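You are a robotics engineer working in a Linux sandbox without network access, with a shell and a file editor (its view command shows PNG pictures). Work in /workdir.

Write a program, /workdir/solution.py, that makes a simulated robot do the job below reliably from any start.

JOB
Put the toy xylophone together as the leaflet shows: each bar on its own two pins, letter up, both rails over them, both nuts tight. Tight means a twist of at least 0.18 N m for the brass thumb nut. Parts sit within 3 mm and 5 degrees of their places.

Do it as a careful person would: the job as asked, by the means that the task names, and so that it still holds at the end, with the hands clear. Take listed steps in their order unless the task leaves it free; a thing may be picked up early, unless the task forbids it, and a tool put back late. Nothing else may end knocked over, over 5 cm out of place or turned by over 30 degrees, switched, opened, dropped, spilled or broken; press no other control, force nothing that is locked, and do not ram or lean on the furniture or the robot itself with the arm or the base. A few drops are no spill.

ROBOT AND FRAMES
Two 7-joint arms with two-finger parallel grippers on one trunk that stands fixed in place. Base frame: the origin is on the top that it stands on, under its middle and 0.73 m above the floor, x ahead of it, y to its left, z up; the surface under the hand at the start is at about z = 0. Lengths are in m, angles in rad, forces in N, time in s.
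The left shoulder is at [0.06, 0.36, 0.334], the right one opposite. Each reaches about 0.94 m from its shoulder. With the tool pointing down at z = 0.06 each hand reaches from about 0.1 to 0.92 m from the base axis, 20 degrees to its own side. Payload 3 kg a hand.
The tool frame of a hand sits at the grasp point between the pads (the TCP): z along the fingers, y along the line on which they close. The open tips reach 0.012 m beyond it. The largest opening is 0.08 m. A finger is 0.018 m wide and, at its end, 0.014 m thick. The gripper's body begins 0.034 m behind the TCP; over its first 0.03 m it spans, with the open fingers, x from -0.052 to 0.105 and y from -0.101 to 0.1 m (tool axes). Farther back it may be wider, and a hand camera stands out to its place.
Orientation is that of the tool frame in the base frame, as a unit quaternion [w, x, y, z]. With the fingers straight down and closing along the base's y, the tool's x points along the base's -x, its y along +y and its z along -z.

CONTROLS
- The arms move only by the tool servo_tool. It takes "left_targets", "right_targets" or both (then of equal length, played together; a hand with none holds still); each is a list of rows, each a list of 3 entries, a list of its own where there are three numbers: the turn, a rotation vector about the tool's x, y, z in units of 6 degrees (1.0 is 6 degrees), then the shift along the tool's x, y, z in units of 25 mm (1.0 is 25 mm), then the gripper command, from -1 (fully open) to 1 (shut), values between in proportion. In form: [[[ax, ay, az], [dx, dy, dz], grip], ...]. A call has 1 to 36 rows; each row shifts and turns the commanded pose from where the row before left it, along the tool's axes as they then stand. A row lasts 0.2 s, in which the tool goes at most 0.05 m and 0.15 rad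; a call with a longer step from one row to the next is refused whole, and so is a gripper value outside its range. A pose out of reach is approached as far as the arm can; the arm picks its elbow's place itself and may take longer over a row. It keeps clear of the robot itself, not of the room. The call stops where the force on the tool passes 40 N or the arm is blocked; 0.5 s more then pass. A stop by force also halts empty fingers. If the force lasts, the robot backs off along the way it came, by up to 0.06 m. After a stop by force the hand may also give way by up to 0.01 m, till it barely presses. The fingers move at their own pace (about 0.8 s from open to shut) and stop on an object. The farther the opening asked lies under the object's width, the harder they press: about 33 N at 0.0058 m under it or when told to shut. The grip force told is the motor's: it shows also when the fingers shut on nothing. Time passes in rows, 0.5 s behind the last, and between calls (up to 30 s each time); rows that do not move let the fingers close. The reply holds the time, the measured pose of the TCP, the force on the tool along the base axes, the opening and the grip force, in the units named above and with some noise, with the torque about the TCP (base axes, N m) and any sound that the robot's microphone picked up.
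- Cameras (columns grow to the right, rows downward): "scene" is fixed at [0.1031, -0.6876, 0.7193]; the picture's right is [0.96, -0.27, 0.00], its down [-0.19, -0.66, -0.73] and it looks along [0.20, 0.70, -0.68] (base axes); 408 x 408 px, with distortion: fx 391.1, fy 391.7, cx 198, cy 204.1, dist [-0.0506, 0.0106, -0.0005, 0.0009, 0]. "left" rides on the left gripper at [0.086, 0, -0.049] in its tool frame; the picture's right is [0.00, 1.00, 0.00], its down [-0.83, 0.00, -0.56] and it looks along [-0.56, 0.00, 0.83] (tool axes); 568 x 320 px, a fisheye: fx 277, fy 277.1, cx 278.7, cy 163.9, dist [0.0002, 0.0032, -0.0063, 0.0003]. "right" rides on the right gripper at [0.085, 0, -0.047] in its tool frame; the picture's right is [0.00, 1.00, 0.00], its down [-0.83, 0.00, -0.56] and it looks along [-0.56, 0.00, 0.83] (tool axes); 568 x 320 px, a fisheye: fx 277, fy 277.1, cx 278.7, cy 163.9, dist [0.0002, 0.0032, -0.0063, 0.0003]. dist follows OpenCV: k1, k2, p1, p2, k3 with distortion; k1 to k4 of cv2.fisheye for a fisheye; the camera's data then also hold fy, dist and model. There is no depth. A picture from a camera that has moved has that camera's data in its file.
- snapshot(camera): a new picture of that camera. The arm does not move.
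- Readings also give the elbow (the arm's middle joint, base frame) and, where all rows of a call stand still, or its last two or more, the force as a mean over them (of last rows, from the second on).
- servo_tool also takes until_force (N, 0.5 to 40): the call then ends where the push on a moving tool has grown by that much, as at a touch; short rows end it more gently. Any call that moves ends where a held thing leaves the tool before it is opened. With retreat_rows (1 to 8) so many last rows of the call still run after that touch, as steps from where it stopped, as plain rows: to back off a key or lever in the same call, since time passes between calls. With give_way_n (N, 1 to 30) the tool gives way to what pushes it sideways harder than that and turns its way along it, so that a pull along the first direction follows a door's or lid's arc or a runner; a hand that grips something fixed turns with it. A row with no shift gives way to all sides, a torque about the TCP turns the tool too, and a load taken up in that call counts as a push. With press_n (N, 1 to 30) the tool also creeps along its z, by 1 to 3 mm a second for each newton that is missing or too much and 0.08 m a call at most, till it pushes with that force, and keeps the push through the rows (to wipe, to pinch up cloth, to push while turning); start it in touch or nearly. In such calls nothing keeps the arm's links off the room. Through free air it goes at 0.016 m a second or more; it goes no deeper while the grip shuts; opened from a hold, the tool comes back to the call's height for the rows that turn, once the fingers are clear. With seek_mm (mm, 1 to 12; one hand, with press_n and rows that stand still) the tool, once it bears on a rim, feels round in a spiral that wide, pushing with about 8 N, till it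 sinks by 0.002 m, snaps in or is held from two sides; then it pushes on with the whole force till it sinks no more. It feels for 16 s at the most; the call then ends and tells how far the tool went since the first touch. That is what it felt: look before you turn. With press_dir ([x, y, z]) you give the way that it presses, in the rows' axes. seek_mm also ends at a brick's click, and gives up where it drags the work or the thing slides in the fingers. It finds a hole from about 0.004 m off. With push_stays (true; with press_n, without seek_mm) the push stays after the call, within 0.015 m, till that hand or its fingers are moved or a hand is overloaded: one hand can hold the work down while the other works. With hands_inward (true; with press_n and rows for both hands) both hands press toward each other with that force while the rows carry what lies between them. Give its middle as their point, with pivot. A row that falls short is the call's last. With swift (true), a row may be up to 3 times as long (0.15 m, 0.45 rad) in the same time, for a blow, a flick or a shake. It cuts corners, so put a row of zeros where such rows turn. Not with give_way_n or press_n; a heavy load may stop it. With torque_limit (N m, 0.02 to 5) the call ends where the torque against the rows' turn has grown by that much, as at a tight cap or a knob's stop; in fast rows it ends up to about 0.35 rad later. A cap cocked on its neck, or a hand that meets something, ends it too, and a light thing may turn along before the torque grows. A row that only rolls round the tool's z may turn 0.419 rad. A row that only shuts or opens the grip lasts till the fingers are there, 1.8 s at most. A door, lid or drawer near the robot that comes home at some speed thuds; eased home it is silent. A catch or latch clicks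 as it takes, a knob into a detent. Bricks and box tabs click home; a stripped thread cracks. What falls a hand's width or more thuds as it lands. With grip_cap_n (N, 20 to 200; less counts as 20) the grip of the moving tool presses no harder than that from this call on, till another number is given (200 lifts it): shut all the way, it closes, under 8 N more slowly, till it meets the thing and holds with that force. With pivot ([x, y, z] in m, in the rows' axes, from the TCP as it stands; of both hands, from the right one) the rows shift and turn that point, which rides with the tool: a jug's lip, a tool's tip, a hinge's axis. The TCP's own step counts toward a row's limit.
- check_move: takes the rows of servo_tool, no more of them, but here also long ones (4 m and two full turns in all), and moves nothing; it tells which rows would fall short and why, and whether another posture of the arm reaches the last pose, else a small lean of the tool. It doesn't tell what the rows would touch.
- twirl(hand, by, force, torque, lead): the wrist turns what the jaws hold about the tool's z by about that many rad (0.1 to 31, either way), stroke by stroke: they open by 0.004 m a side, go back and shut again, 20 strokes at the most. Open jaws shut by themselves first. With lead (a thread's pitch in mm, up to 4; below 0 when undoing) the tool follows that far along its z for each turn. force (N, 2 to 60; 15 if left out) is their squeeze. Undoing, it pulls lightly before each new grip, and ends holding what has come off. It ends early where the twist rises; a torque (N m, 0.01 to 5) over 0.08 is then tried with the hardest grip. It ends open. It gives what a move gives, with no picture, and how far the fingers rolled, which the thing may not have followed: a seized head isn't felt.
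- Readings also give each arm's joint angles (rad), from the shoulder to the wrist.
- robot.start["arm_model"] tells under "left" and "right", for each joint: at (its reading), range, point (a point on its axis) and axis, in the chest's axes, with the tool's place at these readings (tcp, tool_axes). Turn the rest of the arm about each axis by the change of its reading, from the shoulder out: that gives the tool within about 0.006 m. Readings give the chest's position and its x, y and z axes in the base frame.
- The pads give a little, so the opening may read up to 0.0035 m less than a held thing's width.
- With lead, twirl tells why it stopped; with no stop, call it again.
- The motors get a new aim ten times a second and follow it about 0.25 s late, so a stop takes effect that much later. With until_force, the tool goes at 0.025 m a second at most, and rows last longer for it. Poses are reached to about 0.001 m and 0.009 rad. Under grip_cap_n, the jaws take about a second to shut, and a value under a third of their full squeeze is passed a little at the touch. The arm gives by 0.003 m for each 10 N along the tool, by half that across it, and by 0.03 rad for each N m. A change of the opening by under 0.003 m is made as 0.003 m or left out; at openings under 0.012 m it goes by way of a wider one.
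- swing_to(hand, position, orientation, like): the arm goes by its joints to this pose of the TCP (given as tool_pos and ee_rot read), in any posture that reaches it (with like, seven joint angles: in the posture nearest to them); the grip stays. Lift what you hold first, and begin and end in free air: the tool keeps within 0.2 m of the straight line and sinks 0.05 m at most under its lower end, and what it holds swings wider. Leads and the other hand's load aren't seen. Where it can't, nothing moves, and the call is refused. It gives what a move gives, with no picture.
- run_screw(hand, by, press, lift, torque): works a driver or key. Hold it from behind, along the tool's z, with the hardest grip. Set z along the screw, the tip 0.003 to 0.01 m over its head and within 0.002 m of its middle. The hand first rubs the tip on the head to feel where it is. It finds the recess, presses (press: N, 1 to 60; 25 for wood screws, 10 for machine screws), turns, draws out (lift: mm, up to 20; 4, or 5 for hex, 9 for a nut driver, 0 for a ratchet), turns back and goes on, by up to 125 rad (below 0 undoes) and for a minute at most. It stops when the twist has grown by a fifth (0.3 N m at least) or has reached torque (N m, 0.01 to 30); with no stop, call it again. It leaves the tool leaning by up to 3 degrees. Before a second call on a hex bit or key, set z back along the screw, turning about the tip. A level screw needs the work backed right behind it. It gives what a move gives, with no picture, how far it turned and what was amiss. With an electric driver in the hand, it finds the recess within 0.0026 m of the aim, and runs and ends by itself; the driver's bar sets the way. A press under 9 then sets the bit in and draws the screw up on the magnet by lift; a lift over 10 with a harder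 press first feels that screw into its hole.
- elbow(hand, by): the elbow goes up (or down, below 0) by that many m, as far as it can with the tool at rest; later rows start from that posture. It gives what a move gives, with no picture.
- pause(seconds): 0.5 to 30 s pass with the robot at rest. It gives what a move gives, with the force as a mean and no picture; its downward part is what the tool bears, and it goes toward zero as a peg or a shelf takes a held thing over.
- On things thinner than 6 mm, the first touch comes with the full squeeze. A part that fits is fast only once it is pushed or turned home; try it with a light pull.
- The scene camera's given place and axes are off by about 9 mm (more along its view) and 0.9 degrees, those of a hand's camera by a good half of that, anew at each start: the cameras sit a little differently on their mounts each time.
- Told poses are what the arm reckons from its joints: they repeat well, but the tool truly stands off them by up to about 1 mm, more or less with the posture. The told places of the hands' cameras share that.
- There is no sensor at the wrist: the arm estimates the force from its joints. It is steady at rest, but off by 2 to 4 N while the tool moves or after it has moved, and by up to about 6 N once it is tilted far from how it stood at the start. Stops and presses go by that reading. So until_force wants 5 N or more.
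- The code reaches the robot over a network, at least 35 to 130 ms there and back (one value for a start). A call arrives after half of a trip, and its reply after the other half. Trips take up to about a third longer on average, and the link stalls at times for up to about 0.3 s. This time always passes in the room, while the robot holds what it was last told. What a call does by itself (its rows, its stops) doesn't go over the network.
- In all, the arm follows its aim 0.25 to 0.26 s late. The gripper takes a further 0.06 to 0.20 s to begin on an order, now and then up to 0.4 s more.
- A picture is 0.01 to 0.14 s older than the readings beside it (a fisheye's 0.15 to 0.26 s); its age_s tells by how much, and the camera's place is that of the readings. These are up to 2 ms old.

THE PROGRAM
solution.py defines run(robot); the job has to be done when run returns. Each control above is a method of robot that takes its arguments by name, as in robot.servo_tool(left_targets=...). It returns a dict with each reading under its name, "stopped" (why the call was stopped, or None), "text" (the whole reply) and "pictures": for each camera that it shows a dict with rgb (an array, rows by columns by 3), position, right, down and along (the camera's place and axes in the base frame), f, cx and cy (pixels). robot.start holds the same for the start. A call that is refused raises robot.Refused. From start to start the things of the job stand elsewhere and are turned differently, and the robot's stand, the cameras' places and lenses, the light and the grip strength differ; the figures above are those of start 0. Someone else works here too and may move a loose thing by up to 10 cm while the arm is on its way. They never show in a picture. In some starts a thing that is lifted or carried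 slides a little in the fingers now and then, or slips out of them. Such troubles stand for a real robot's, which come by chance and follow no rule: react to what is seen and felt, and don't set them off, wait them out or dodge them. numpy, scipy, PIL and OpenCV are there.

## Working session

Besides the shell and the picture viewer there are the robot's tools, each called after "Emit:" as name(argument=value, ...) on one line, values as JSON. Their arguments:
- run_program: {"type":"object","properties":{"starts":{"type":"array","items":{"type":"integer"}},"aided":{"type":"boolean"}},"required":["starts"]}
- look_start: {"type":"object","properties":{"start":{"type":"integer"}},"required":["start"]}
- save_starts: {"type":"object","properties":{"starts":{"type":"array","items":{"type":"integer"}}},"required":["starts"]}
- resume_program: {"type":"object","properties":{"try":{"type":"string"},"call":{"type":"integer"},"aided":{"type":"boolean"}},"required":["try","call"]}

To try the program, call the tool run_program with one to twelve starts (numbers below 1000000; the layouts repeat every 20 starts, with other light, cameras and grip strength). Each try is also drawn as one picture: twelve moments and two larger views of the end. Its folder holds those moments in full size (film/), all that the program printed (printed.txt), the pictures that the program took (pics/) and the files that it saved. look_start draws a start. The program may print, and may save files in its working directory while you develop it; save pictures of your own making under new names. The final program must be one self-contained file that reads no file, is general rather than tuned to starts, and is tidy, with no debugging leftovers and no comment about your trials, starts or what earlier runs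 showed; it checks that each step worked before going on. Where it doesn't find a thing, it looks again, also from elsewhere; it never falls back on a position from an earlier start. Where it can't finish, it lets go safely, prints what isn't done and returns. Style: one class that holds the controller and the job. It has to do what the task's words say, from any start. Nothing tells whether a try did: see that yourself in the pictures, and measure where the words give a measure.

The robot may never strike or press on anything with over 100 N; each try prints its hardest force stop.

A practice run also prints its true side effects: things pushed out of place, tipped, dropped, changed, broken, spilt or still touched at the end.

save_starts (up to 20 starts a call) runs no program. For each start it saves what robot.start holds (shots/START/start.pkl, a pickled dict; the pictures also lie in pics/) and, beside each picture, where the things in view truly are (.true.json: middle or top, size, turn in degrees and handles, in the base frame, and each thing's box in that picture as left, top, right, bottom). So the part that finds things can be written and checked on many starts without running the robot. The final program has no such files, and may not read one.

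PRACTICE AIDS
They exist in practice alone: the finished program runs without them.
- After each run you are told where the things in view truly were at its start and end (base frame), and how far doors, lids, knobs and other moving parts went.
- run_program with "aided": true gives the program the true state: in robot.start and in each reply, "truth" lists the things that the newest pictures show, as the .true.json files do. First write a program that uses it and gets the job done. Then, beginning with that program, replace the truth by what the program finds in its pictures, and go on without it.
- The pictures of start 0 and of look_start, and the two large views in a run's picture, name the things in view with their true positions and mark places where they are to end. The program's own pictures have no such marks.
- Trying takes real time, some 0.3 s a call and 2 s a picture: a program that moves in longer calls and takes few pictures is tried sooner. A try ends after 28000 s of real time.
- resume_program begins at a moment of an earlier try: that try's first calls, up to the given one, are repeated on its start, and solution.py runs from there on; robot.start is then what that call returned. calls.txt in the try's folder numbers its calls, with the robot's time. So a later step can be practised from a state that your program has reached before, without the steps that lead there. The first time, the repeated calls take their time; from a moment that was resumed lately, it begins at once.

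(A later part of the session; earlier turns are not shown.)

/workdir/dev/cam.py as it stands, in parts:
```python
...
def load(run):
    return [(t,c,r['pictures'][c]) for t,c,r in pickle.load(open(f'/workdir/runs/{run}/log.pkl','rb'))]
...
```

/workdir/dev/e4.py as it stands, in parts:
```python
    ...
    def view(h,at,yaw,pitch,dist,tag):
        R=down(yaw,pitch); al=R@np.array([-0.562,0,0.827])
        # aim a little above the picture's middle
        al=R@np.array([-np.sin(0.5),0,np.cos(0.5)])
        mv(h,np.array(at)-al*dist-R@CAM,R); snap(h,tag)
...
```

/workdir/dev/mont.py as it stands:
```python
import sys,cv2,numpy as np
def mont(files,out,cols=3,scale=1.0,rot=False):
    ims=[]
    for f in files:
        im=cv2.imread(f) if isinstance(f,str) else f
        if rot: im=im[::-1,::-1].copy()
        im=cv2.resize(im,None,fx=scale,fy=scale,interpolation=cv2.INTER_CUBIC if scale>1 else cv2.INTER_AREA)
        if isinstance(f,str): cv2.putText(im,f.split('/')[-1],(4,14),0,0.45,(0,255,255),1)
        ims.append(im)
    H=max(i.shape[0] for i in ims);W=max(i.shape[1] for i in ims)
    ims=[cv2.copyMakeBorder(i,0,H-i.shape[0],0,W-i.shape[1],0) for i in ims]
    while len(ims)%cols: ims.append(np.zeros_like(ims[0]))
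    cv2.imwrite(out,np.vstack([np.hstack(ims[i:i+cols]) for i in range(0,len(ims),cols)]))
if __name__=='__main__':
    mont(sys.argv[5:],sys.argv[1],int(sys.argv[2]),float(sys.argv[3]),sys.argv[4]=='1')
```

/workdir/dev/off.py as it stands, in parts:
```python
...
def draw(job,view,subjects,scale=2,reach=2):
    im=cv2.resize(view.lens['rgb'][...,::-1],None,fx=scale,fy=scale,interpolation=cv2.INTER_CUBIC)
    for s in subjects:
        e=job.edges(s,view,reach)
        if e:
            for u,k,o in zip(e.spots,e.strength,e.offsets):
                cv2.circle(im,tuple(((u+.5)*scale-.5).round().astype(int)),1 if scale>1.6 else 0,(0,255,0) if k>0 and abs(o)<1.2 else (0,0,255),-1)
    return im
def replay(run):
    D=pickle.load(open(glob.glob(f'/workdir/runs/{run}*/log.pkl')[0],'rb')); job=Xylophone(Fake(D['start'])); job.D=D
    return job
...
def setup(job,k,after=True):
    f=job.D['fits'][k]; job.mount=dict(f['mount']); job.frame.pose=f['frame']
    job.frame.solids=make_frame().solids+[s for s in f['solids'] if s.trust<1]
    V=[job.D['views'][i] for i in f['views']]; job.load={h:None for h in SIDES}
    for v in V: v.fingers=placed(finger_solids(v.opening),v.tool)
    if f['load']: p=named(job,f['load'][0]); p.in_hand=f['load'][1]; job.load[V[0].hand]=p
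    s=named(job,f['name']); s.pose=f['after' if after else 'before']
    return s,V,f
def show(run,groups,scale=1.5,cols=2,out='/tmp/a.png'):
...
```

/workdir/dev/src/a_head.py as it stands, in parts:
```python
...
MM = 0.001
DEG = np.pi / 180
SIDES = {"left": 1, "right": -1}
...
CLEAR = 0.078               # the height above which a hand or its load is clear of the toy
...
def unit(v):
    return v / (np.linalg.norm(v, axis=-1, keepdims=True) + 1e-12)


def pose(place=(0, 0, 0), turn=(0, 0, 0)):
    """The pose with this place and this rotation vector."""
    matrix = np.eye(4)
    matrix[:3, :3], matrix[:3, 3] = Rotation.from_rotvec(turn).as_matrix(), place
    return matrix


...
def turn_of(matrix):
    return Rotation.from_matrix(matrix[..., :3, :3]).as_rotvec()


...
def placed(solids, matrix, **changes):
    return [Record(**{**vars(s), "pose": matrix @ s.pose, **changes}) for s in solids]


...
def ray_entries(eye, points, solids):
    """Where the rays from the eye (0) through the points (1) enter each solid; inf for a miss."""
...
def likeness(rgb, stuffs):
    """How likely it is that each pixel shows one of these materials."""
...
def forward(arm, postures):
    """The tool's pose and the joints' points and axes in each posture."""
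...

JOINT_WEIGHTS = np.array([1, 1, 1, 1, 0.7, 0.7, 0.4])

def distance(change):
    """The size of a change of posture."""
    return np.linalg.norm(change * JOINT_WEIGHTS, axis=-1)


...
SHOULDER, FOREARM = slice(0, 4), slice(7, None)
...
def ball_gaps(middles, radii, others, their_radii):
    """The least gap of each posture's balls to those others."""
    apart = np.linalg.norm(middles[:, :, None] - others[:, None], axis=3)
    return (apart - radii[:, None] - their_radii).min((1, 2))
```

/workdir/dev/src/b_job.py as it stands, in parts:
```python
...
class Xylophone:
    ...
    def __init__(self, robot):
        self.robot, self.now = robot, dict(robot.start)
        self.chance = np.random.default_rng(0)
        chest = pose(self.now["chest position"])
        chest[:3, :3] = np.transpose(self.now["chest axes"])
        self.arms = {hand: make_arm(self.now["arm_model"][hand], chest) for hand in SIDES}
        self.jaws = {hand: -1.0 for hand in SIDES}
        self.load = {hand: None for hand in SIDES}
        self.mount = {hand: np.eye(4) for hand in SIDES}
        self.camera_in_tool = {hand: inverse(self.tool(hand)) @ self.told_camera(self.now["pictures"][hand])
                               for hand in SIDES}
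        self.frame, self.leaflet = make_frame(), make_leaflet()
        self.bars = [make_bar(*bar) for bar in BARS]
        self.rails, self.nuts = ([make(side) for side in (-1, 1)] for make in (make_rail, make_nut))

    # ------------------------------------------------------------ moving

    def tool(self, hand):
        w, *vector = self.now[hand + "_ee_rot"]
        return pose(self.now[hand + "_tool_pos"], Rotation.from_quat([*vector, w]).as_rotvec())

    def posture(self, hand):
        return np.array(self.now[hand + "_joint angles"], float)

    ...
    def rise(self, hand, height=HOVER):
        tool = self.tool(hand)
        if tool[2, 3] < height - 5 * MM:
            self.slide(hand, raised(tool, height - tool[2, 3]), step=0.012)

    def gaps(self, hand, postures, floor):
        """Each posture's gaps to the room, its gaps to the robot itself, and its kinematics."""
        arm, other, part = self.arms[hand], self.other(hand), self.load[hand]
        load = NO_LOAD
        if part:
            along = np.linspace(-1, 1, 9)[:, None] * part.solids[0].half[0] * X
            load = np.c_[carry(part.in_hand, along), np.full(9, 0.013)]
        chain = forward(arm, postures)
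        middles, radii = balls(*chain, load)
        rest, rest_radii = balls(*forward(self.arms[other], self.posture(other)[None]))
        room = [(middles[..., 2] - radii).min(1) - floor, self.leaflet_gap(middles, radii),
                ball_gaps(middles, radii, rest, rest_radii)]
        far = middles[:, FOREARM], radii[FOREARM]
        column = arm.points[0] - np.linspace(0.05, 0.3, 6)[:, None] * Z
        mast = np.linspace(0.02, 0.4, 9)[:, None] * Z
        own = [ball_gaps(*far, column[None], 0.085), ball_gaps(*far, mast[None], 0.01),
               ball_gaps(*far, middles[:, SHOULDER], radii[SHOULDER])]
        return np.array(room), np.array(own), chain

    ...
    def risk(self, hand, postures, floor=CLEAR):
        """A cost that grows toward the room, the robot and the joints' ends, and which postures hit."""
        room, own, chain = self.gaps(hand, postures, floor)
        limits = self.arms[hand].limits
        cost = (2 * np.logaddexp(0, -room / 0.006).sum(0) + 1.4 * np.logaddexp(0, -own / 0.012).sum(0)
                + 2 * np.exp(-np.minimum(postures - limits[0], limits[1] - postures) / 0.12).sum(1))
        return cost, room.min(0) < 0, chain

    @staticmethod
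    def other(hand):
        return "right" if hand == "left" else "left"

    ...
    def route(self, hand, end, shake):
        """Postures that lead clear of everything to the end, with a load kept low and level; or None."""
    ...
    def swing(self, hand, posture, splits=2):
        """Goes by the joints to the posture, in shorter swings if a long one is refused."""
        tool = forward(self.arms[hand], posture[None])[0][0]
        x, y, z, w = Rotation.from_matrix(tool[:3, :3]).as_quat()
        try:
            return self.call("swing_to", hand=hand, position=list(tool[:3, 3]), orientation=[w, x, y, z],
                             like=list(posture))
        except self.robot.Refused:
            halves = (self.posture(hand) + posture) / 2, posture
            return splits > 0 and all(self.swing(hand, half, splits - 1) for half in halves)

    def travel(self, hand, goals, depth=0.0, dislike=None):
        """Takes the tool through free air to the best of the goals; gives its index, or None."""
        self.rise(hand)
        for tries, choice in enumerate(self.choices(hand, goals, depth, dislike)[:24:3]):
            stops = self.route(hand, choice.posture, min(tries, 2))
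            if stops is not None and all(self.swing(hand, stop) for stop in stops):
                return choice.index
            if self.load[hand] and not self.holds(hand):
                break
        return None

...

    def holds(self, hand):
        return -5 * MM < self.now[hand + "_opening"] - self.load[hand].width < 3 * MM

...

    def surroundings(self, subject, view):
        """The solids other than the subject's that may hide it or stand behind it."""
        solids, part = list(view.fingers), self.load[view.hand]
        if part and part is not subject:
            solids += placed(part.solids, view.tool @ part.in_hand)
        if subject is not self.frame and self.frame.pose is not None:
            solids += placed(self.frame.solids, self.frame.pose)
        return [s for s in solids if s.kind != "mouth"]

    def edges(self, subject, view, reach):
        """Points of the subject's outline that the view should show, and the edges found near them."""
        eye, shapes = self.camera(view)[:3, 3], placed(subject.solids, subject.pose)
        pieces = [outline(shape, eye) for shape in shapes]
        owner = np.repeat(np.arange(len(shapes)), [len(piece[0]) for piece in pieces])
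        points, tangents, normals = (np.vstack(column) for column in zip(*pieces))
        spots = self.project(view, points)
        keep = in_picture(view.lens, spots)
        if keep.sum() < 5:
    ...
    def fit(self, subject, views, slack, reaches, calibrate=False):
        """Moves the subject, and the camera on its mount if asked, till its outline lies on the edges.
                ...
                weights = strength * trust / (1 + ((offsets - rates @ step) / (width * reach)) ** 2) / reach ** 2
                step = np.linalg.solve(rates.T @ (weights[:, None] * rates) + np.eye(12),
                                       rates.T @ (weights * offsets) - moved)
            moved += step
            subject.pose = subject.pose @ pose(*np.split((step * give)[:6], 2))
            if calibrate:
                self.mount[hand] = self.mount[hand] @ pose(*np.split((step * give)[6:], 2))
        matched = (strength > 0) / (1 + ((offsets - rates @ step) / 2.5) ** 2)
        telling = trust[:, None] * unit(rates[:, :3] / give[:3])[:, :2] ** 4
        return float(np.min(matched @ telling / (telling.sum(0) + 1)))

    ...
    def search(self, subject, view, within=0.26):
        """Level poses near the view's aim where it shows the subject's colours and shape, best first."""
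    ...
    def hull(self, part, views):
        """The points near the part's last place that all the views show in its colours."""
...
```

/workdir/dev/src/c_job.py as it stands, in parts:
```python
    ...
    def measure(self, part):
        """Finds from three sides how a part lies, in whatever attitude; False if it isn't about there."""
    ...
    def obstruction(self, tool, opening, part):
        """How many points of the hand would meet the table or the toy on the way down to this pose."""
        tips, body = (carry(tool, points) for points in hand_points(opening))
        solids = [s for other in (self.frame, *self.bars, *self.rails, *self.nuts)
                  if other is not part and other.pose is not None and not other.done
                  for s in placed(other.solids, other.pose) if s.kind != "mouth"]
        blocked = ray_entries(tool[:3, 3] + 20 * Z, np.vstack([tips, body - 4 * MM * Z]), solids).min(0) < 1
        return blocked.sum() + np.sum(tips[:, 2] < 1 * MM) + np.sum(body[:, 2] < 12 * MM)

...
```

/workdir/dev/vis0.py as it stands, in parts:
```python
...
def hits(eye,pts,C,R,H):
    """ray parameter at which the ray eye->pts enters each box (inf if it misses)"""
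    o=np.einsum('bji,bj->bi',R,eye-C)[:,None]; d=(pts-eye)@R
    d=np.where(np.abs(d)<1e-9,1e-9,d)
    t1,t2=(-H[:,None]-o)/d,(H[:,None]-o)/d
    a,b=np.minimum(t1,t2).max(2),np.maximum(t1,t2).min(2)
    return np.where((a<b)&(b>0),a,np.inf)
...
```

View /workdir/runs/011_start7/film.png

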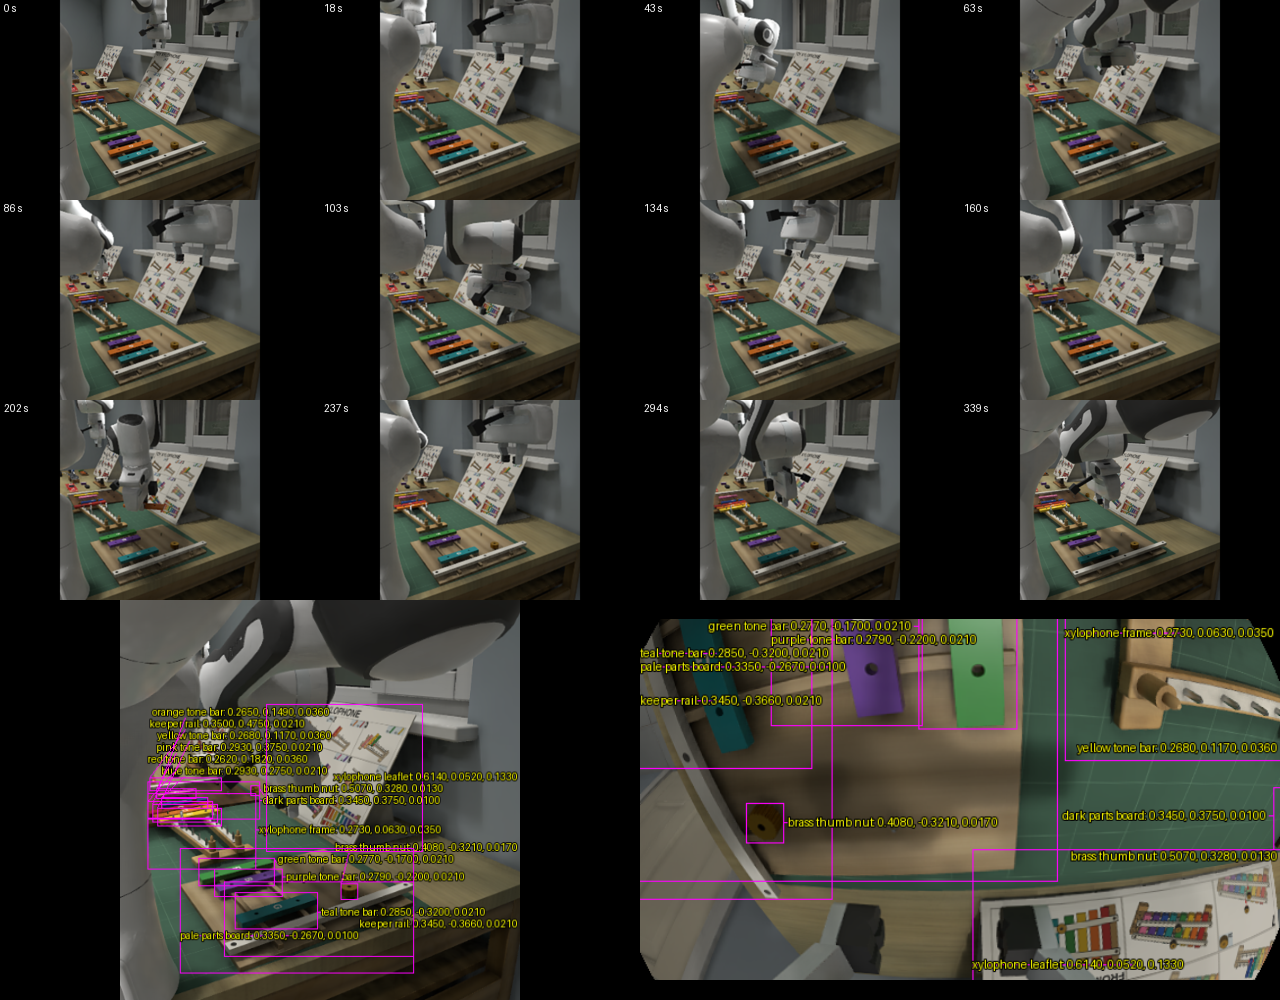

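```bash
cd /workdir && awk '/put_on keeper/{c++} c>=2' runs/011_start15/out.txt | grep -v "REFUSED\|swing 0" | sed -n '11,75p' | cut -c1-170; cd dev; cat > t7.py <<'E'
from off import *
job=replay('011_start5')
for h,q in (('right',[1.1,-1.1,-1.6,2.85,-1.4,1.1,0.8]),('right',[1.8,-1.2,-1.5,2.85,-1.5,1.2,1.5]),('right',[-1.3,-1.1,1.6,2.9,1.4,1.1,-1.]),('left',[-1.4,-0.8,1.5,2.9,1.3,0.9,-1.])):
    T,P,A=forward(job.arms[h],np.array([q])); P=P[0];A=A[0]
    print(h,'wrist-shoulder',P[5]-P[1],np.linalg.norm(P[5]-P[1]),'axis6.toShoulder',A[5]@unit(P[1]-P[5]))
print(P,A,job.arms['left'].limits)
E
python3 t7.py
```

```text
  >place right keeper rail t=590.9 n=505
    >line_up right keeper rail t=590.9 n=505
       travel right None [390.7 -26.3 122.1] q [-0.9 -0.9  1.8  2.4  1.2  1.  -0.1] risk [0.1] calls 34 cpu 3.0
    <line_up None
    >line_up right keeper rail t=603.4 n=539
       travel right None [380.6  10.8 121.3] q [-0.9 -0.8  1.8  2.3  1.1  0.9  0.1] risk [0.1] calls 33 cpu 2.8
    <line_up None
    >line_up right keeper rail t=614.1 n=572
       travel right 0 [341.3  61.7 115.1] q [-0.9 -0.7  2.   2.3  1.   0.8  0.2] risk [0.2] calls 39 cpu 2.5
       fit#188 v78 keeper rail 0.61 [318.9  59.7 105.3] r[0.  0.2 4.8] d [-0.6  0.2  0.1] r[ 0.  -0.  -0.1] 
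       fit#189 v78 frame 0.86 [325.1  25.4  -0.2] r[0.  0.  8.3] d [ 1.2 -0.1 -0.2] r[0.  0.  0.1] 
       slide True [342.6  61.6  98.2] err [-0.4  0.6 -0.1] [0.11, -0.19, -0.2] F [-0.9, -0.2, 0.2] op 0.0152 q [-1.  -0.7  2.   2.3  1.   0.8  0.2]
       fit#190 v79 keeper rail 0.62 [319.7  60.2  88.4] r[ 0.2 -0.5  4.8] d [-0.1 -0.4 -0. ] r[ 0.  -0.4 -0. ] 
       fit#191 v79 frame 0.82 [325.3  25.3  -0.2] r[0.  0.  8.3] d [ 0.2 -0.2 -0.2] r[ 0.  0. -0.] 
       slide True [343.   61.8  89. ] err [ 0.2 -0.6  0.6] [-0.08, -0.21, 0.25] F [1.0, -0.6, -0.5] op 0.0152 q [-1.  -0.7  2.1  2.3  1.   0.7  0.2]
       fit#192 v80 keeper rail 0.62 [320.6  59.1  79.9] r[-0.1 -0.   5.3] d [0.3 0.2 0.2] r[0.  0.2 0. ] 
       fit#193 v80 frame 0.78 [325.6  25.3  -0. ] r[-0.   0.   8.3] d [ 0.2  0.  -0. ] r[ 0.  0. -0.] 
       slide True [342.9  61.7  85.6] err [-0.3 -0.2 -1.1] [-0.08, 0.08, -0.16] F [1.9, -0.6, -0.8] op 0.0152 q [-1.1 -0.7  2.1  2.3  1.   0.7  0.2]
     slide True [342.9  61.7  62.6] err [-0.2 -0.   0. ] [-0.08, 0.08, -0.16] F [1.3, -0.4, -0.2] op 0.0152 q [-1.1 -0.7  2.2  2.3  1.   0.7  0.2]
     slide True [342.8  61.7 115. ] err [-0.3  0.   0.4] [0.0, -0.0, 0.0] F [1.2, -0.8, 0.6] op 0.0233 q [-1.  -0.6  2.   2.3  0.9  0.7  0.3]
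  <place None
  >check_seat right keeper rail t=645.4 n=623
     fit#194 v81 frame 0.37 [325.2  25.4  -0.1] r[0.  0.  8.4] d [-0.4  0.1 -0.1] r[0. 0. 0.] 
    >locate frame t=646.5 n=625
       travel right 0 [ 380.1 -420.6  299.8] q [-1.2 -1.1  0.9  2.7  0.8  1.4 -0.9] risk [0.2] calls 2 cpu 0.3
       travel left 0 [335.3  24.6 264.2] q [-0.8 -0.9  1.3  2.3  1.   1.7  0.1] risk [0.] calls 1 cpu 0.3
       fit#195 v82 frame 0.63 [323.9  25.1  -0.5] r[-0.1  0.   8.4] d [-1.1  0.3 -0.5] r[-0.1  0.  -0.6] 
       fit#196 v82 frame 0.35 [356.1  31.9   0. ] r[-0.   0.1  8.3] d [-3.5  2.5  0. ] r[-0.   0.1 -0.7] 
       fit#197 v82 frame 0.15 [389.4  34.5  -0.2] r[-0.  -0.2  8.2] d [-5.6  0.4 -0.2] r[-0.  -0.2 -0.8] 
       fit#198 v82 frame 0.07 [430.6  38.4   3.6] r[0.1 0.  8.8] d [-2.2 -1.3  3.6] r[ 0.1  0.  -0.2] 
       fit#199 v82 frame 0.21 [326.3  14.2  -1.4] r[  -0.8   -0.  -166.8] d [ 2.5 -5.  -1.4] r[-0.  -0.5 -1.8] 
       fit#200 v82 frame 0.20 [322.4  37.7   2. ] r[  -0.3    0.1 -175.2] d [2.7 2.1 2. ] r[-0.1 -0.2  1.8] 
       fit#201 v82 frame 0.37 [291.   18.4   1.4] r[-0.2 -0.1  8.5] d [-0.9  3.6  1.4] r[-0.2 -0.  -0.5] 
       fit#202 v82 frame 0.18 [370.1  33.3  -4.7] r[-0.7 -0.2  8.5] d [-4.7  1.6 -4.7] r[-0.7 -0.1 -0.5] 
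     fit#203 v81 keeper rail 0.42 [319.2  59.6  52. ] r[-0.1 -0.1  5.2] d [ 0.4 -0.   0.5] r[ 0.  -0.1  0.2] 
    >measure keeper rail t=654.0 n=630
       travel left None [309.6   3.8 243.2] q [-0.3 -0.7  1.2  2.5  0.8  1.   1.4] risk [0.] calls 51 cpu 0.9
       travel left None [297.9  21.5 255.1] q [-0.2 -0.8  1.2  2.6  0.9  1.1  0.8] risk [0.1] calls 33 cpu 1.3
       travel left 0 [343.4 109.7 224.5] q [-0.5 -1.   1.2  2.7  1.   1.2 -2. ] risk [0.1] calls 2 cpu 0.3
       travel left 1 [369.8  83.5 224.3] q [-0.6 -0.9  1.3  2.6  1.   1.1 -2.7] risk [0.] calls 1 cpu 0.3
    <measure False
    >locate keeper rail t=703.2 n=721
       travel left 0 [327.8  58.4 264.3] q [-0.7 -0.9  1.3  2.4  0.9  1.7  0. ] risk [0.] calls 2 cpu 0.3
       fit#210 v85 keeper rail 0.48 [390.9  65.   24.3] r[ 0.  -0.1  5.7] d [ 0.9 -0.1  3.8] r[ 0.  -0.1 -0.3] 
       fit#211 v85 keeper rail 0.00 [322.5  57.9  20.5] r[-0.  -0.   5.2] d [-0.   0.4 -0. ] r[-0.  -0.  -0.8] 
       fit#212 v85 keeper rail 0.06 [363.8  62.   20.1] r[-0.   0.   5.5] d [-1.2 -0.4 -0.4] r[-0.   0.  -0.5] 
       fit#213 v85 keeper rail 0.84 [344.1  60.2  17.8] r[-0.   0.1  5.5] d [-3.3  0.5 -2.7] r[ 0.   0.1 -0.5] 
      >measure keeper rail t=711.1 n=725
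         travel left 0 [321.    9.9 224. ] q [-0.4 -0.7  1.3  2.5  0.8  1.   1.5] risk [0.] calls 44 cpu 1.0
         travel left None [313.1   2.9 260.4] q [-0.3 -0.7  1.2  2.5  0.8  1.   0.8] risk [0.] calls 39 cpu 1.0
         travel left 0 [367.1 110.5 224.5] q [-0.6 -0.9  1.3  2.6  1.   1.2 -2. ] risk [0.1] calls 2 cpu 0.3
         travel left 1 [393.5  83.6 223.7] q [-0.7 -0.8  1.4  2.5  0.9  1.1 -2.7] risk [0.] calls 1 cpu 0.3
      <measure False
       travel left None [354.5   7.  271.9] q [-0.2 -0.7  1.2  2.6  0.5  0.7 -2.6] risk [0.1] calls 45 cpu 0.9
       travel left 0 [209.8  99.5 263.6] q [-0.3 -1.1  1.   2.7  0.9  1.7  0.1] risk [0.1] calls 2 cpu 0.3
       fit#220 v89 keeper rail 0.00 [300.2  50.2  21.3] r[ 0.  -0.   5.2] d [-0.  -2.3  0.8] r[ 0.  -0.  -0.8] 
       fit#221 v89 keeper rail 0.81 [320.5  52.2  22. ] r[ 0.  -0.   5.2] d [ 2.7 -3.1  1.5] r[-0.  -0.  -0.8] 
      >measure keeper rail t=786.7 n=866
         travel left 0 [297.2   2.3 223.5] q [-0.3 -0.6  1.3  2.5  0.7  0.9  1.6] risk [0.1] calls 38 cpu 1.0
         travel left None [277.9  23.8 231.9] q [-0.1 -0.7  1.1  2.6  0.8  1.   0.9] risk [0.1] calls 46 cpu 0.7
         travel left 0 [343.3 102.5 224.1] q [-0.5 -0.9  1.2  2.7  1.   1.2 -2. ] risk [0.1] calls 2 cpu 0.3
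         travel left 1 [370.5  76.3 223.7] q [-0.6 -0.9  1.3  2.5  1.   1.1 -2.7] risk [0.] calls 1 cpu 0.3
      <measure False
       travel left 0 [380.1 420.4 299.7] q [-1.1 -1.   0.8  2.7  0.7  1.3 -0.8] risk [0.2] calls 2 cpu 0.3
       travel right 0 [209.3 -99.4 264.2] q [-0.3 -1.2  1.   2.7  1.   1.8  0.1] risk [0.1] calls 2 cpu 0.3
right wrist-shoulder [ 0.25 -0.1  -0.02] 0.2733282654786077 axis6.toShoulder 0.9097900226983733
right wrist-shoulder [0.26 0.09 0.01] 0.2733318624160504 axis6.toShoulder 0.9209018009206289
right wrist-shoulder [ 0.25  0.04 -0.02] 0.2571816333368141 axis6.toShoulder -0.9127855517544239
left wrist-shoulder [ 0.26 -0.   -0.01] 0.25720124184752857 axis6.toShoulder 0.89258962688499
[[0.06 0.36 0.33]
 [0.06 0.36 0.33]
 [0.02 0.14 0.55]
 [0.1  0.13 0.56]
 [0.32 0.36 0.32]
 [0.32 0.36 0.32]
 [0.36 0.43 0.21]] [[ 0.    0.   -1.  ]
 [-0.99  0.17  0.  ]
 [ 0.12  0.71 -0.7 ]
 [ 0.05  0.7   0.72]
 [-0.36 -0.66  0.66]
 [-0.89  0.46 -0.02]
 [ 0.01  0.06  1.  ]] [[-2.86 -1.73 -2.86  0.1  -2.86 -0.58 -3.65]
 [ 2.86  1.73  2.86  3.04  2.86  3.12  2.08]]
```

```bash
cd /workdir/dev && cat > t7.py <<'E'
from off import *
import re
np.set_printoptions(precision=0,suppress=True,linewidth=200)
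rows=[]
for run in ('008_start2','011_start5','011_start7','011_start11','011_start15'):
    job=replay(run); job.leaflet.pose=pose([0.52,0.03,0]); hand='left'; pend=[]
    for l in open(f'/workdir/runs/{run}/out.txt'):
        m=re.search(r'travel (\w+) (\w+) .* q \[(.*?)\]',l)
        if m:
            h=m[1]; q=np.array(m[3].split(),float); job.now[h+'_joint angles']=q
            room,own,ch=job.gaps(h,q[None],CLEAR)
            rows.append((run[4:],h,m[2]=='None',room[:,0]*1000,own[:,0]*1000,tuple(q.tolist()),ch[1][0,3]*1000))
seen=set()
for r in rows:
    if r[2] and r[5] not in seen: seen.add(r[5]); print('BAD',*r[:2],*r[3:])
ok=[r for r in rows if not r[2]]
for name,key in (('other',lambda r:r[3][2]),('col',lambda r:r[4][0]),('mast',lambda r:r[4][1]),('sh',lambda r:r[4][2]),('leaf',lambda r:r[3][1])):
    print(name)
    for r in sorted(ok,key=key)[:4]: print('   ',*r[:2],*r[3:])
E
python3 t7.py
```

```text
BAD start2 left [138. 150. 492.] [162. 296. 117.] (-0.4, -0.2, 0.8, 2.6, 1.9, -0.1, 0.5) [ 77. 303. 655.]
BAD start2 left [ 80.  75. 518.] [156. 385.  96.] (-1.3, 0.4, 1.6, 2.6, 1.2, -0.2, 0.1) [172. 454. 626.]
BAD start5 right [ 13. 237. 308.] [ 96. 454.  48.] (1.1, -1.1, -1.6, 2.8, -1.4, 1.2, 0.8) [   6. -649.  475.]
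BAD start5 right [ 22. 230. 308.] [ 96. 454.  48.] (1.1, -1.1, -1.6, 2.8, -1.4, 1.1, 0.8) [   6. -649.  475.]
BAD start7 right [ 12. 185. 324.] [ 94. 317.  48.] (1.8, -1.2, -1.6, 2.8, -1.5, 1.3, 1.2) [ 207. -629.  446.]
BAD start7 right [ 53. 193. 298.] [ 98. 292.  48.] (1.8, -1.2, -1.5, 2.8, -1.5, 1.2, 1.5) [ 207. -626.  454.]
BAD start11 right [ 31. 149. 468.] [ 96. 334.  48.] (-1.4, 1.2, 1.6, 2.8, -1.5, 1.3, -1.6) [ 191. -636.  451.]
BAD start11 right [ 41. 150. 449.] [ 96. 334.  48.] (-1.4, 1.2, 1.6, 2.8, -1.5, 1.2, -1.6) [ 191. -636.  451.]
BAD start15 right [ 16. 164.  46.] [188.  92. 146.] (-0.9, -0.9, 1.8, 2.4, 1.2, 1.0, -0.1) [ -38. -107.  516.]
BAD start15 right [ 55. 178.  40.] [214.  93. 166.] (-0.9, -0.8, 1.8, 2.3, 1.1, 0.9, 0.1) [ -26. -122.  541.]
BAD start15 left [174. 275.  54.] [185. 115. 125.] (-0.3, -0.7, 1.2, 2.5, 0.8, 1.0, 1.4) [-90. 233. 595.]
BAD start15 left [147. 312.  28.] [161.  92. 102.] (-0.2, -0.8, 1.2, 2.6, 0.9, 1.1, 0.8) [-126.  244.  575.]
BAD start15 left [173. 289.  54.] [185. 115. 125.] (-0.3, -0.7, 1.2, 2.5, 0.8, 1.0, 0.8) [-90. 233. 595.]
BAD start15 left [176. 287.  41.] [161. 103. 102.] (-0.2, -0.7, 1.2, 2.6, 0.5, 0.7, -2.6) [-102.  249.  595.]
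BAD start15 left [163. 318.  27.] [164. 115. 105.] (-0.1, -0.7, 1.1, 2.6, 0.8, 1.0, 0.9) [-107.  269.  600.]
BAD start15 left [157. 155.  46.] [181. 214. 123.] (-1.0, -0.9, 1.3, 2.5, 0.6, 1.2, -1.7) [  1. 120. 548.]
BAD start15 left [134.  43. 101.] [278. 394. 191.] (-1.8, -0.9, 1.7, 2.0, 1.0, 1.2, -1.6) [197. 131. 522.]
other
    start7 right [ 98. 275.  19.] [243. 127. 181.] (1.2, 0.2, -0.0, 2.2, -0.0, 0.8, -0.1) [ 112. -226.  627.]
    start15 right [ 14. 211.  37.] [211.  55. 166.] (-0.9, -0.7, 2.0, 2.3, 1.0, 0.8, 0.2) [ -24. -133.  553.]
    start15 left [145. 268.  39.] [183. 103. 123.] (-0.3, -0.6, 1.3, 2.5, 0.7, 0.9, 1.6) [-70. 237. 607.]
    start15 left [ 29. 189.  42.] [ 69. 220.  23.] (-1.2, -1.1, 1.5, 2.9, 1.4, 1.2, -0.5) [ 36.  70. 482.]
col
    start5 left [ 19. 248. 495.] [ 14. 304.  41.] (-1.2, 0.3, 1.5, 2.8, 2.5, -0.5, -2.2) [173. 423. 634.]
    start11 right [ 26. 267. 256.] [ 25. 256.  38.] (-1.1, 0.3, 1.6, 2.8, 2.5, -0.5, -2.0) [ 175. -404.  637.]
    start7 left [ 16. 243. 503.] [ 29. 305.  42.] (-1.2, 0.2, 1.5, 2.8, 2.5, -0.4, -2.2) [162. 394. 643.]
    start5 right [ 20. 246. 239.] [ 55. 244.  71.] (-0.7, 0.3, 1.3, 2.7, 2.6, -0.5, -2.0) [ 199. -373.  629.]
mast
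    start5 left [ 16. 248. 138.] [212.  36. 167.] (-0.9, -0.6, 2.1, 2.3, 0.9, 0.7, 0.5) [-16. 149. 571.]
    start15 right [192. 383. 238.] [161.  38. 104.] (-0.0, -1.1, 1.1, 2.6, 0.6, 1.5, -1.1) [-205. -286.  510.]
    start5 left [119. 329. 171.] [179.  40. 122.] (-0.2, -0.8, 1.4, 2.5, 0.9, 1.1, 1.6) [-136.  237.  564.]
    start15 left [ 51. 235. 134.] [236.  43. 181.] (-0.8, -0.7, 1.9, 2.2, 0.6, 1.2, -0.7) [-40. 145. 558.]
sh
    start15 right [ 13. 242.  46.] [ 65. 233.  22.] (-1.3, -1.1, 1.6, 2.9, 1.4, 1.1, -1.0) [ 64. -65. 475.]
    start2 left [ 12. 242. 315.] [65. 81. 22.] (-0.4, -1.1, 1.6, 2.9, 1.4, 1.1, -0.1) [-168.  174.  475.]
    start2 left [  3. 253. 313.] [64. 84. 22.] (-0.4, -1.0, 1.6, 2.9, 1.4, 1.1, -0.1) [-154.  180.  503.]
    start5 left [ 13. 231. 258.] [ 65. 254.  22.] (-1.4, -1.1, 1.6, 2.9, 1.4, 1.1, -1.1) [ 93.  67. 475.]
leaf
    start15 right [134.  12. 326.] [278. 333. 191.] (-1.6, -0.9, 1.7, 2.0, 1.0, 1.2, -1.4) [ 149. -108.  522.]
    start15 right [154.  32. 269.] [313. 292. 197.] (-1.5, -1.0, 1.7, 1.8, 1.1, 1.3, 1.0) [122. -83. 496.]
    start15 left [134.  43. 101.] [278. 394. 191.] (-1.8, -0.9, 1.7, 2.0, 1.0, 1.2, -1.6) [197. 131. 522.]
    start15 right [151.  47. 297.] [278. 306. 191.] (-1.5, -1.0, 1.6, 2.0, 1.1, 1.3, -0.7) [123. -87. 502.]
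```

```bash
cd /workdir/dev && python3 -c "
from off import *
show('011_start15',[170,(185,176),203,194],scale=1.5,cols=2)"
```

```text
(no output)
```

View /tmp/a.png

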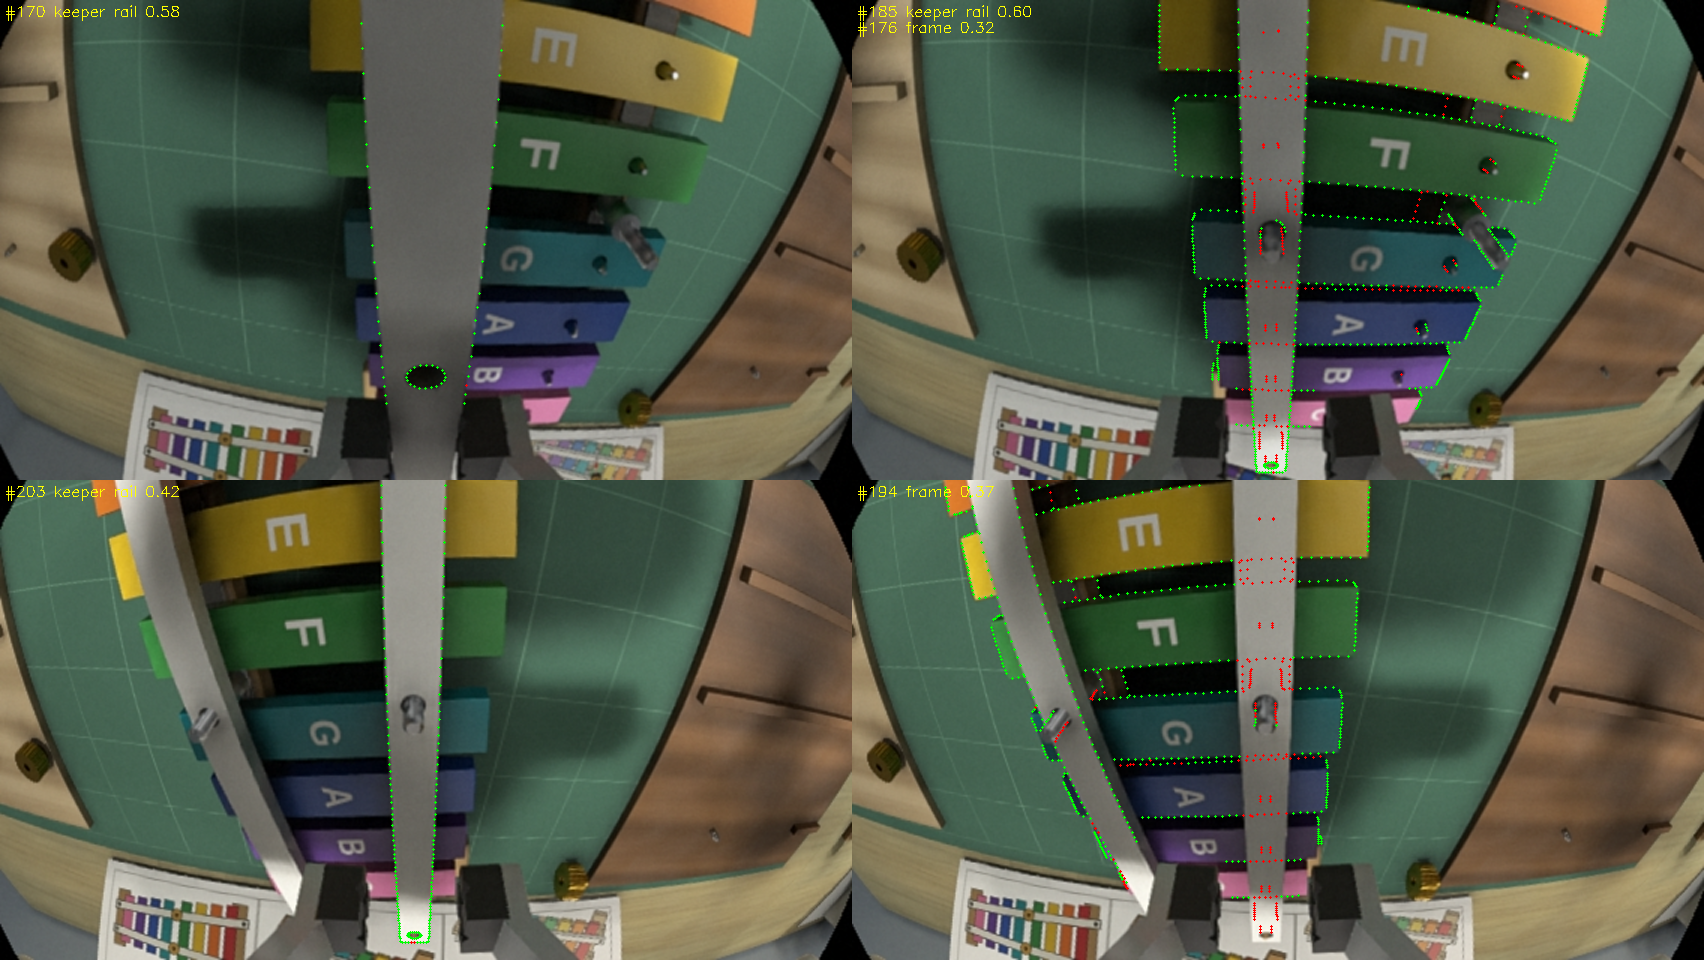

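```bash
cd /workdir/dev && python3 - <<'E'
b=open('src/b_job.py').read()
b=b.replace('''                ball_gaps(middles, radii, rest, rest_radii)]
''','''                ball_gaps(middles, radii, rest, rest_radii) - 0.06]
''')
b=b.replace('''        own = [ball_gaps(*far, column[None], 0.085), ball_gaps(*far, mast[None], 0.01),
               ball_gaps(*far, middles[:, SHOULDER], radii[SHOULDER])]
''','''        bulge = 0.045 * np.maximum(0, -np.sin(postures[:, 4]))      # the forearm's, toward the shoulder
        own = [ball_gaps(*far, column[None], 0.085), ball_gaps(*far, mast[None], 0.01),
               ball_gaps(*far, middles[:, SHOULDER], radii[SHOULDER]) - bulge]
''')
b=b.replace('''        """A cost that grows toward the room, the robot and the joints' ends, and which postures hit."""''',
'''        """A cost that grows toward the room, the robot, the joints' ends and refused postures; and the hits."""''')
b=b.replace('''        return cost, room.min(0) < 0, chain
''','''        for refused in self.refused:
            cost += np.exp(-(distance(postures - refused) / 0.4) ** 2)
        return cost, (room.min(0) < 0) | (own.min(0) < 0), chain
''')
b=b.replace('''        except self.robot.Refused:
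            halves''','''        except self.robot.Refused:
            self.refused.append(posture)
            halves''')
i=b.index("    def travel("); j=b.index("    def holds(")
b=b[:i]+'''    def go(self, hand, posture, tries):
        stops = self.route(hand, posture, min(tries, 2))
        return stops is not None and all(self.swing(hand, stop) for stop in stops)

    def travel(self, hand, goals, depth=0.0, dislike=None):
        """Takes the tool through free air to the best of the goals; gives its index, or None."""
        self.rise(hand)
        self.refused = []
        for tries in range(7):
            choices = self.choices(hand, goals, depth, dislike)[:3 * tries + 1]
            if not choices or self.load[hand] and not self.holds(hand):
                break
            if self.go(hand, choices[-1].posture, tries):
                return choices[-1].index
        return None

    def park(self, hand):
        """Takes an arm out of the other one's way; False if it found no way there."""
        self.rise(hand)
        self.refused = []
        return distance(self.posture(hand) - REST) < 0.3 or any(self.go(hand, REST, tries) for tries in range(7))

'''+b[j:]
b=b.replace("        self.chance = np.random.default_rng(0)\n","        self.chance, self.refused = np.random.default_rng(0), []\n")
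b=b.replace("for make in (make_rail, make_nut))\n","for make in (make_rail, make_nut))\n        self.parts = self.bars + self.rails + self.nuts\n")
i=b.index("    def surroundings("); j=b.index("    def edges(")
b=b[:i]+'''    def others(self, subject):
        """The solids of the frame and of the parts that lie about, but for the subject's."""
        lying = [other for other in (self.frame, *self.parts) if other.pose is not None and not other.done
                 and not any(other is this for this in (subject, *self.load.values()))]
        return [s for other in lying for s in placed(other.solids, other.pose) if s.kind != "mouth"]

    def surroundings(self, subject, view):
        """The solids that may hide the subject in the view or stand behind it."""
        solids, part = view.fingers + self.others(subject), self.load[view.hand]
        if part and part is not subject:
            solids += placed([s for s in part.solids if s.kind != "mouth"], view.tool @ part.in_hand)
        return solids

'''+b[j:]
b=b.replace("unit(rates[:, :3] / give[:3])[:, :2] ** 4","unit(rates[:, :2] / give[:2]) ** 4")
open('src/b_job.py','w').write(b)
c=open('src/c_job.py').read()
i=c.index("        solids = [s for other in (self.frame, *self.bars"); j=c.index("        blocked = ")
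c=c[:i]+c[j:]
c=c.replace("        blocked = ray_entries(tool[:3, 3] + 20 * Z, np.vstack([tips, body - 4 * MM * Z]), solids).min(0) < 1\n",
"        entries = ray_entries(tool[:3, 3] + 20 * Z, np.vstack([tips, body - 4 * MM * Z]), self.others(part))\n").replace("return blocked.sum()","return np.sum(entries.min(0) < 1)")
open('src/c_job.py','w').write(c)
a=open('src/a_head.py').read()
a=a.replace("JOINT_WEIGHTS =","REST = np.array([-0.15, -0.45, 0, 2.45, 0, 1.15, -0.15])\nJOINT_WEIGHTS =")
open('src/a_head.py','w').write(a)
E
cat > t7.py <<'E'
from off import *
job=replay('011_start15'); F=job.D['fits']; V=job.D['views']
for h in SIDES: print(forward(job.arms[h],REST[None])[0][0], forward(job.arms[h],REST[None])[1][0,3])
for k in (170,185,203,176,194,189):
    s,W,f=setup(job,k,False)
    for r in job.rails: 
        if r is not s: r.pose=None
    if k in (176,194): job.rails[1].pose=F[185 if k==176 else 203]['after']
    print(k,job.fit(s,W,f['slack'],f['reaches']))
for ids in ((83,84),(86,87,88)):
    s,W,f=setup(job,203); job.rails[1].pose=None; W=[V[i] for i in ids]
    it=iter(W); job.hand_for=lambda p:'left'; job.look=lambda *a,**k: next(it,None)
    c=job.hull(s,W); print(len(c),c.mean(0),c.min(0),c.max(0))
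    t=time.time(); print(job.measure(s),s.pose[:3,3],turn_of(s.pose)/DEG,job.fit(s,W,(1,1,1,1,1,1),(2,)),time.time()-t)
ims=[draw(job,v,[s],1) for v in W]+[(likeness(v.lens['rgb'].astype(float),s.looks)*255).astype(np.uint8)[...,None].repeat(3,2) for v in W]; mont(ims,'/tmp/a.png',3,1)
E
python3 t7.py
```

```text
[[-1.   -0.   -0.01  0.46]
 [-0.    1.   -0.    0.42]
 [ 0.01 -0.   -1.    0.36]
 [ 0.    0.    0.    1.  ]] [-0.    0.35  0.65]
[[-1.   -0.   -0.01  0.46]
 [-0.    1.    0.   -0.42]
 [ 0.01  0.   -1.    0.36]
 [ 0.    0.    0.    1.  ]] [-0.   -0.35  0.65]
170 0.8776462083370706
185 0.9068034075940444
203 0.8276366789603418
176 0.7493581187833874
194 0.8698865354734532
189 0.8519424453240041
3633 [0.32 0.05 0.04] [ 0.14 -0.04  0.  ] [0.47 0.08 0.08]
False [0.32 0.06 0.05] [-3.26 -0.6   5.36] 0.44712654490824916 1.1532104015350342
5723 [0.39 0.06 0.05] [ 0.15 -0.13  0.  ] [0.51 0.15 0.08]
False [0.33 0.06 0.05] [-1.79 -0.08  5.15] 0.23181282901781503 1.5876290798187256
```

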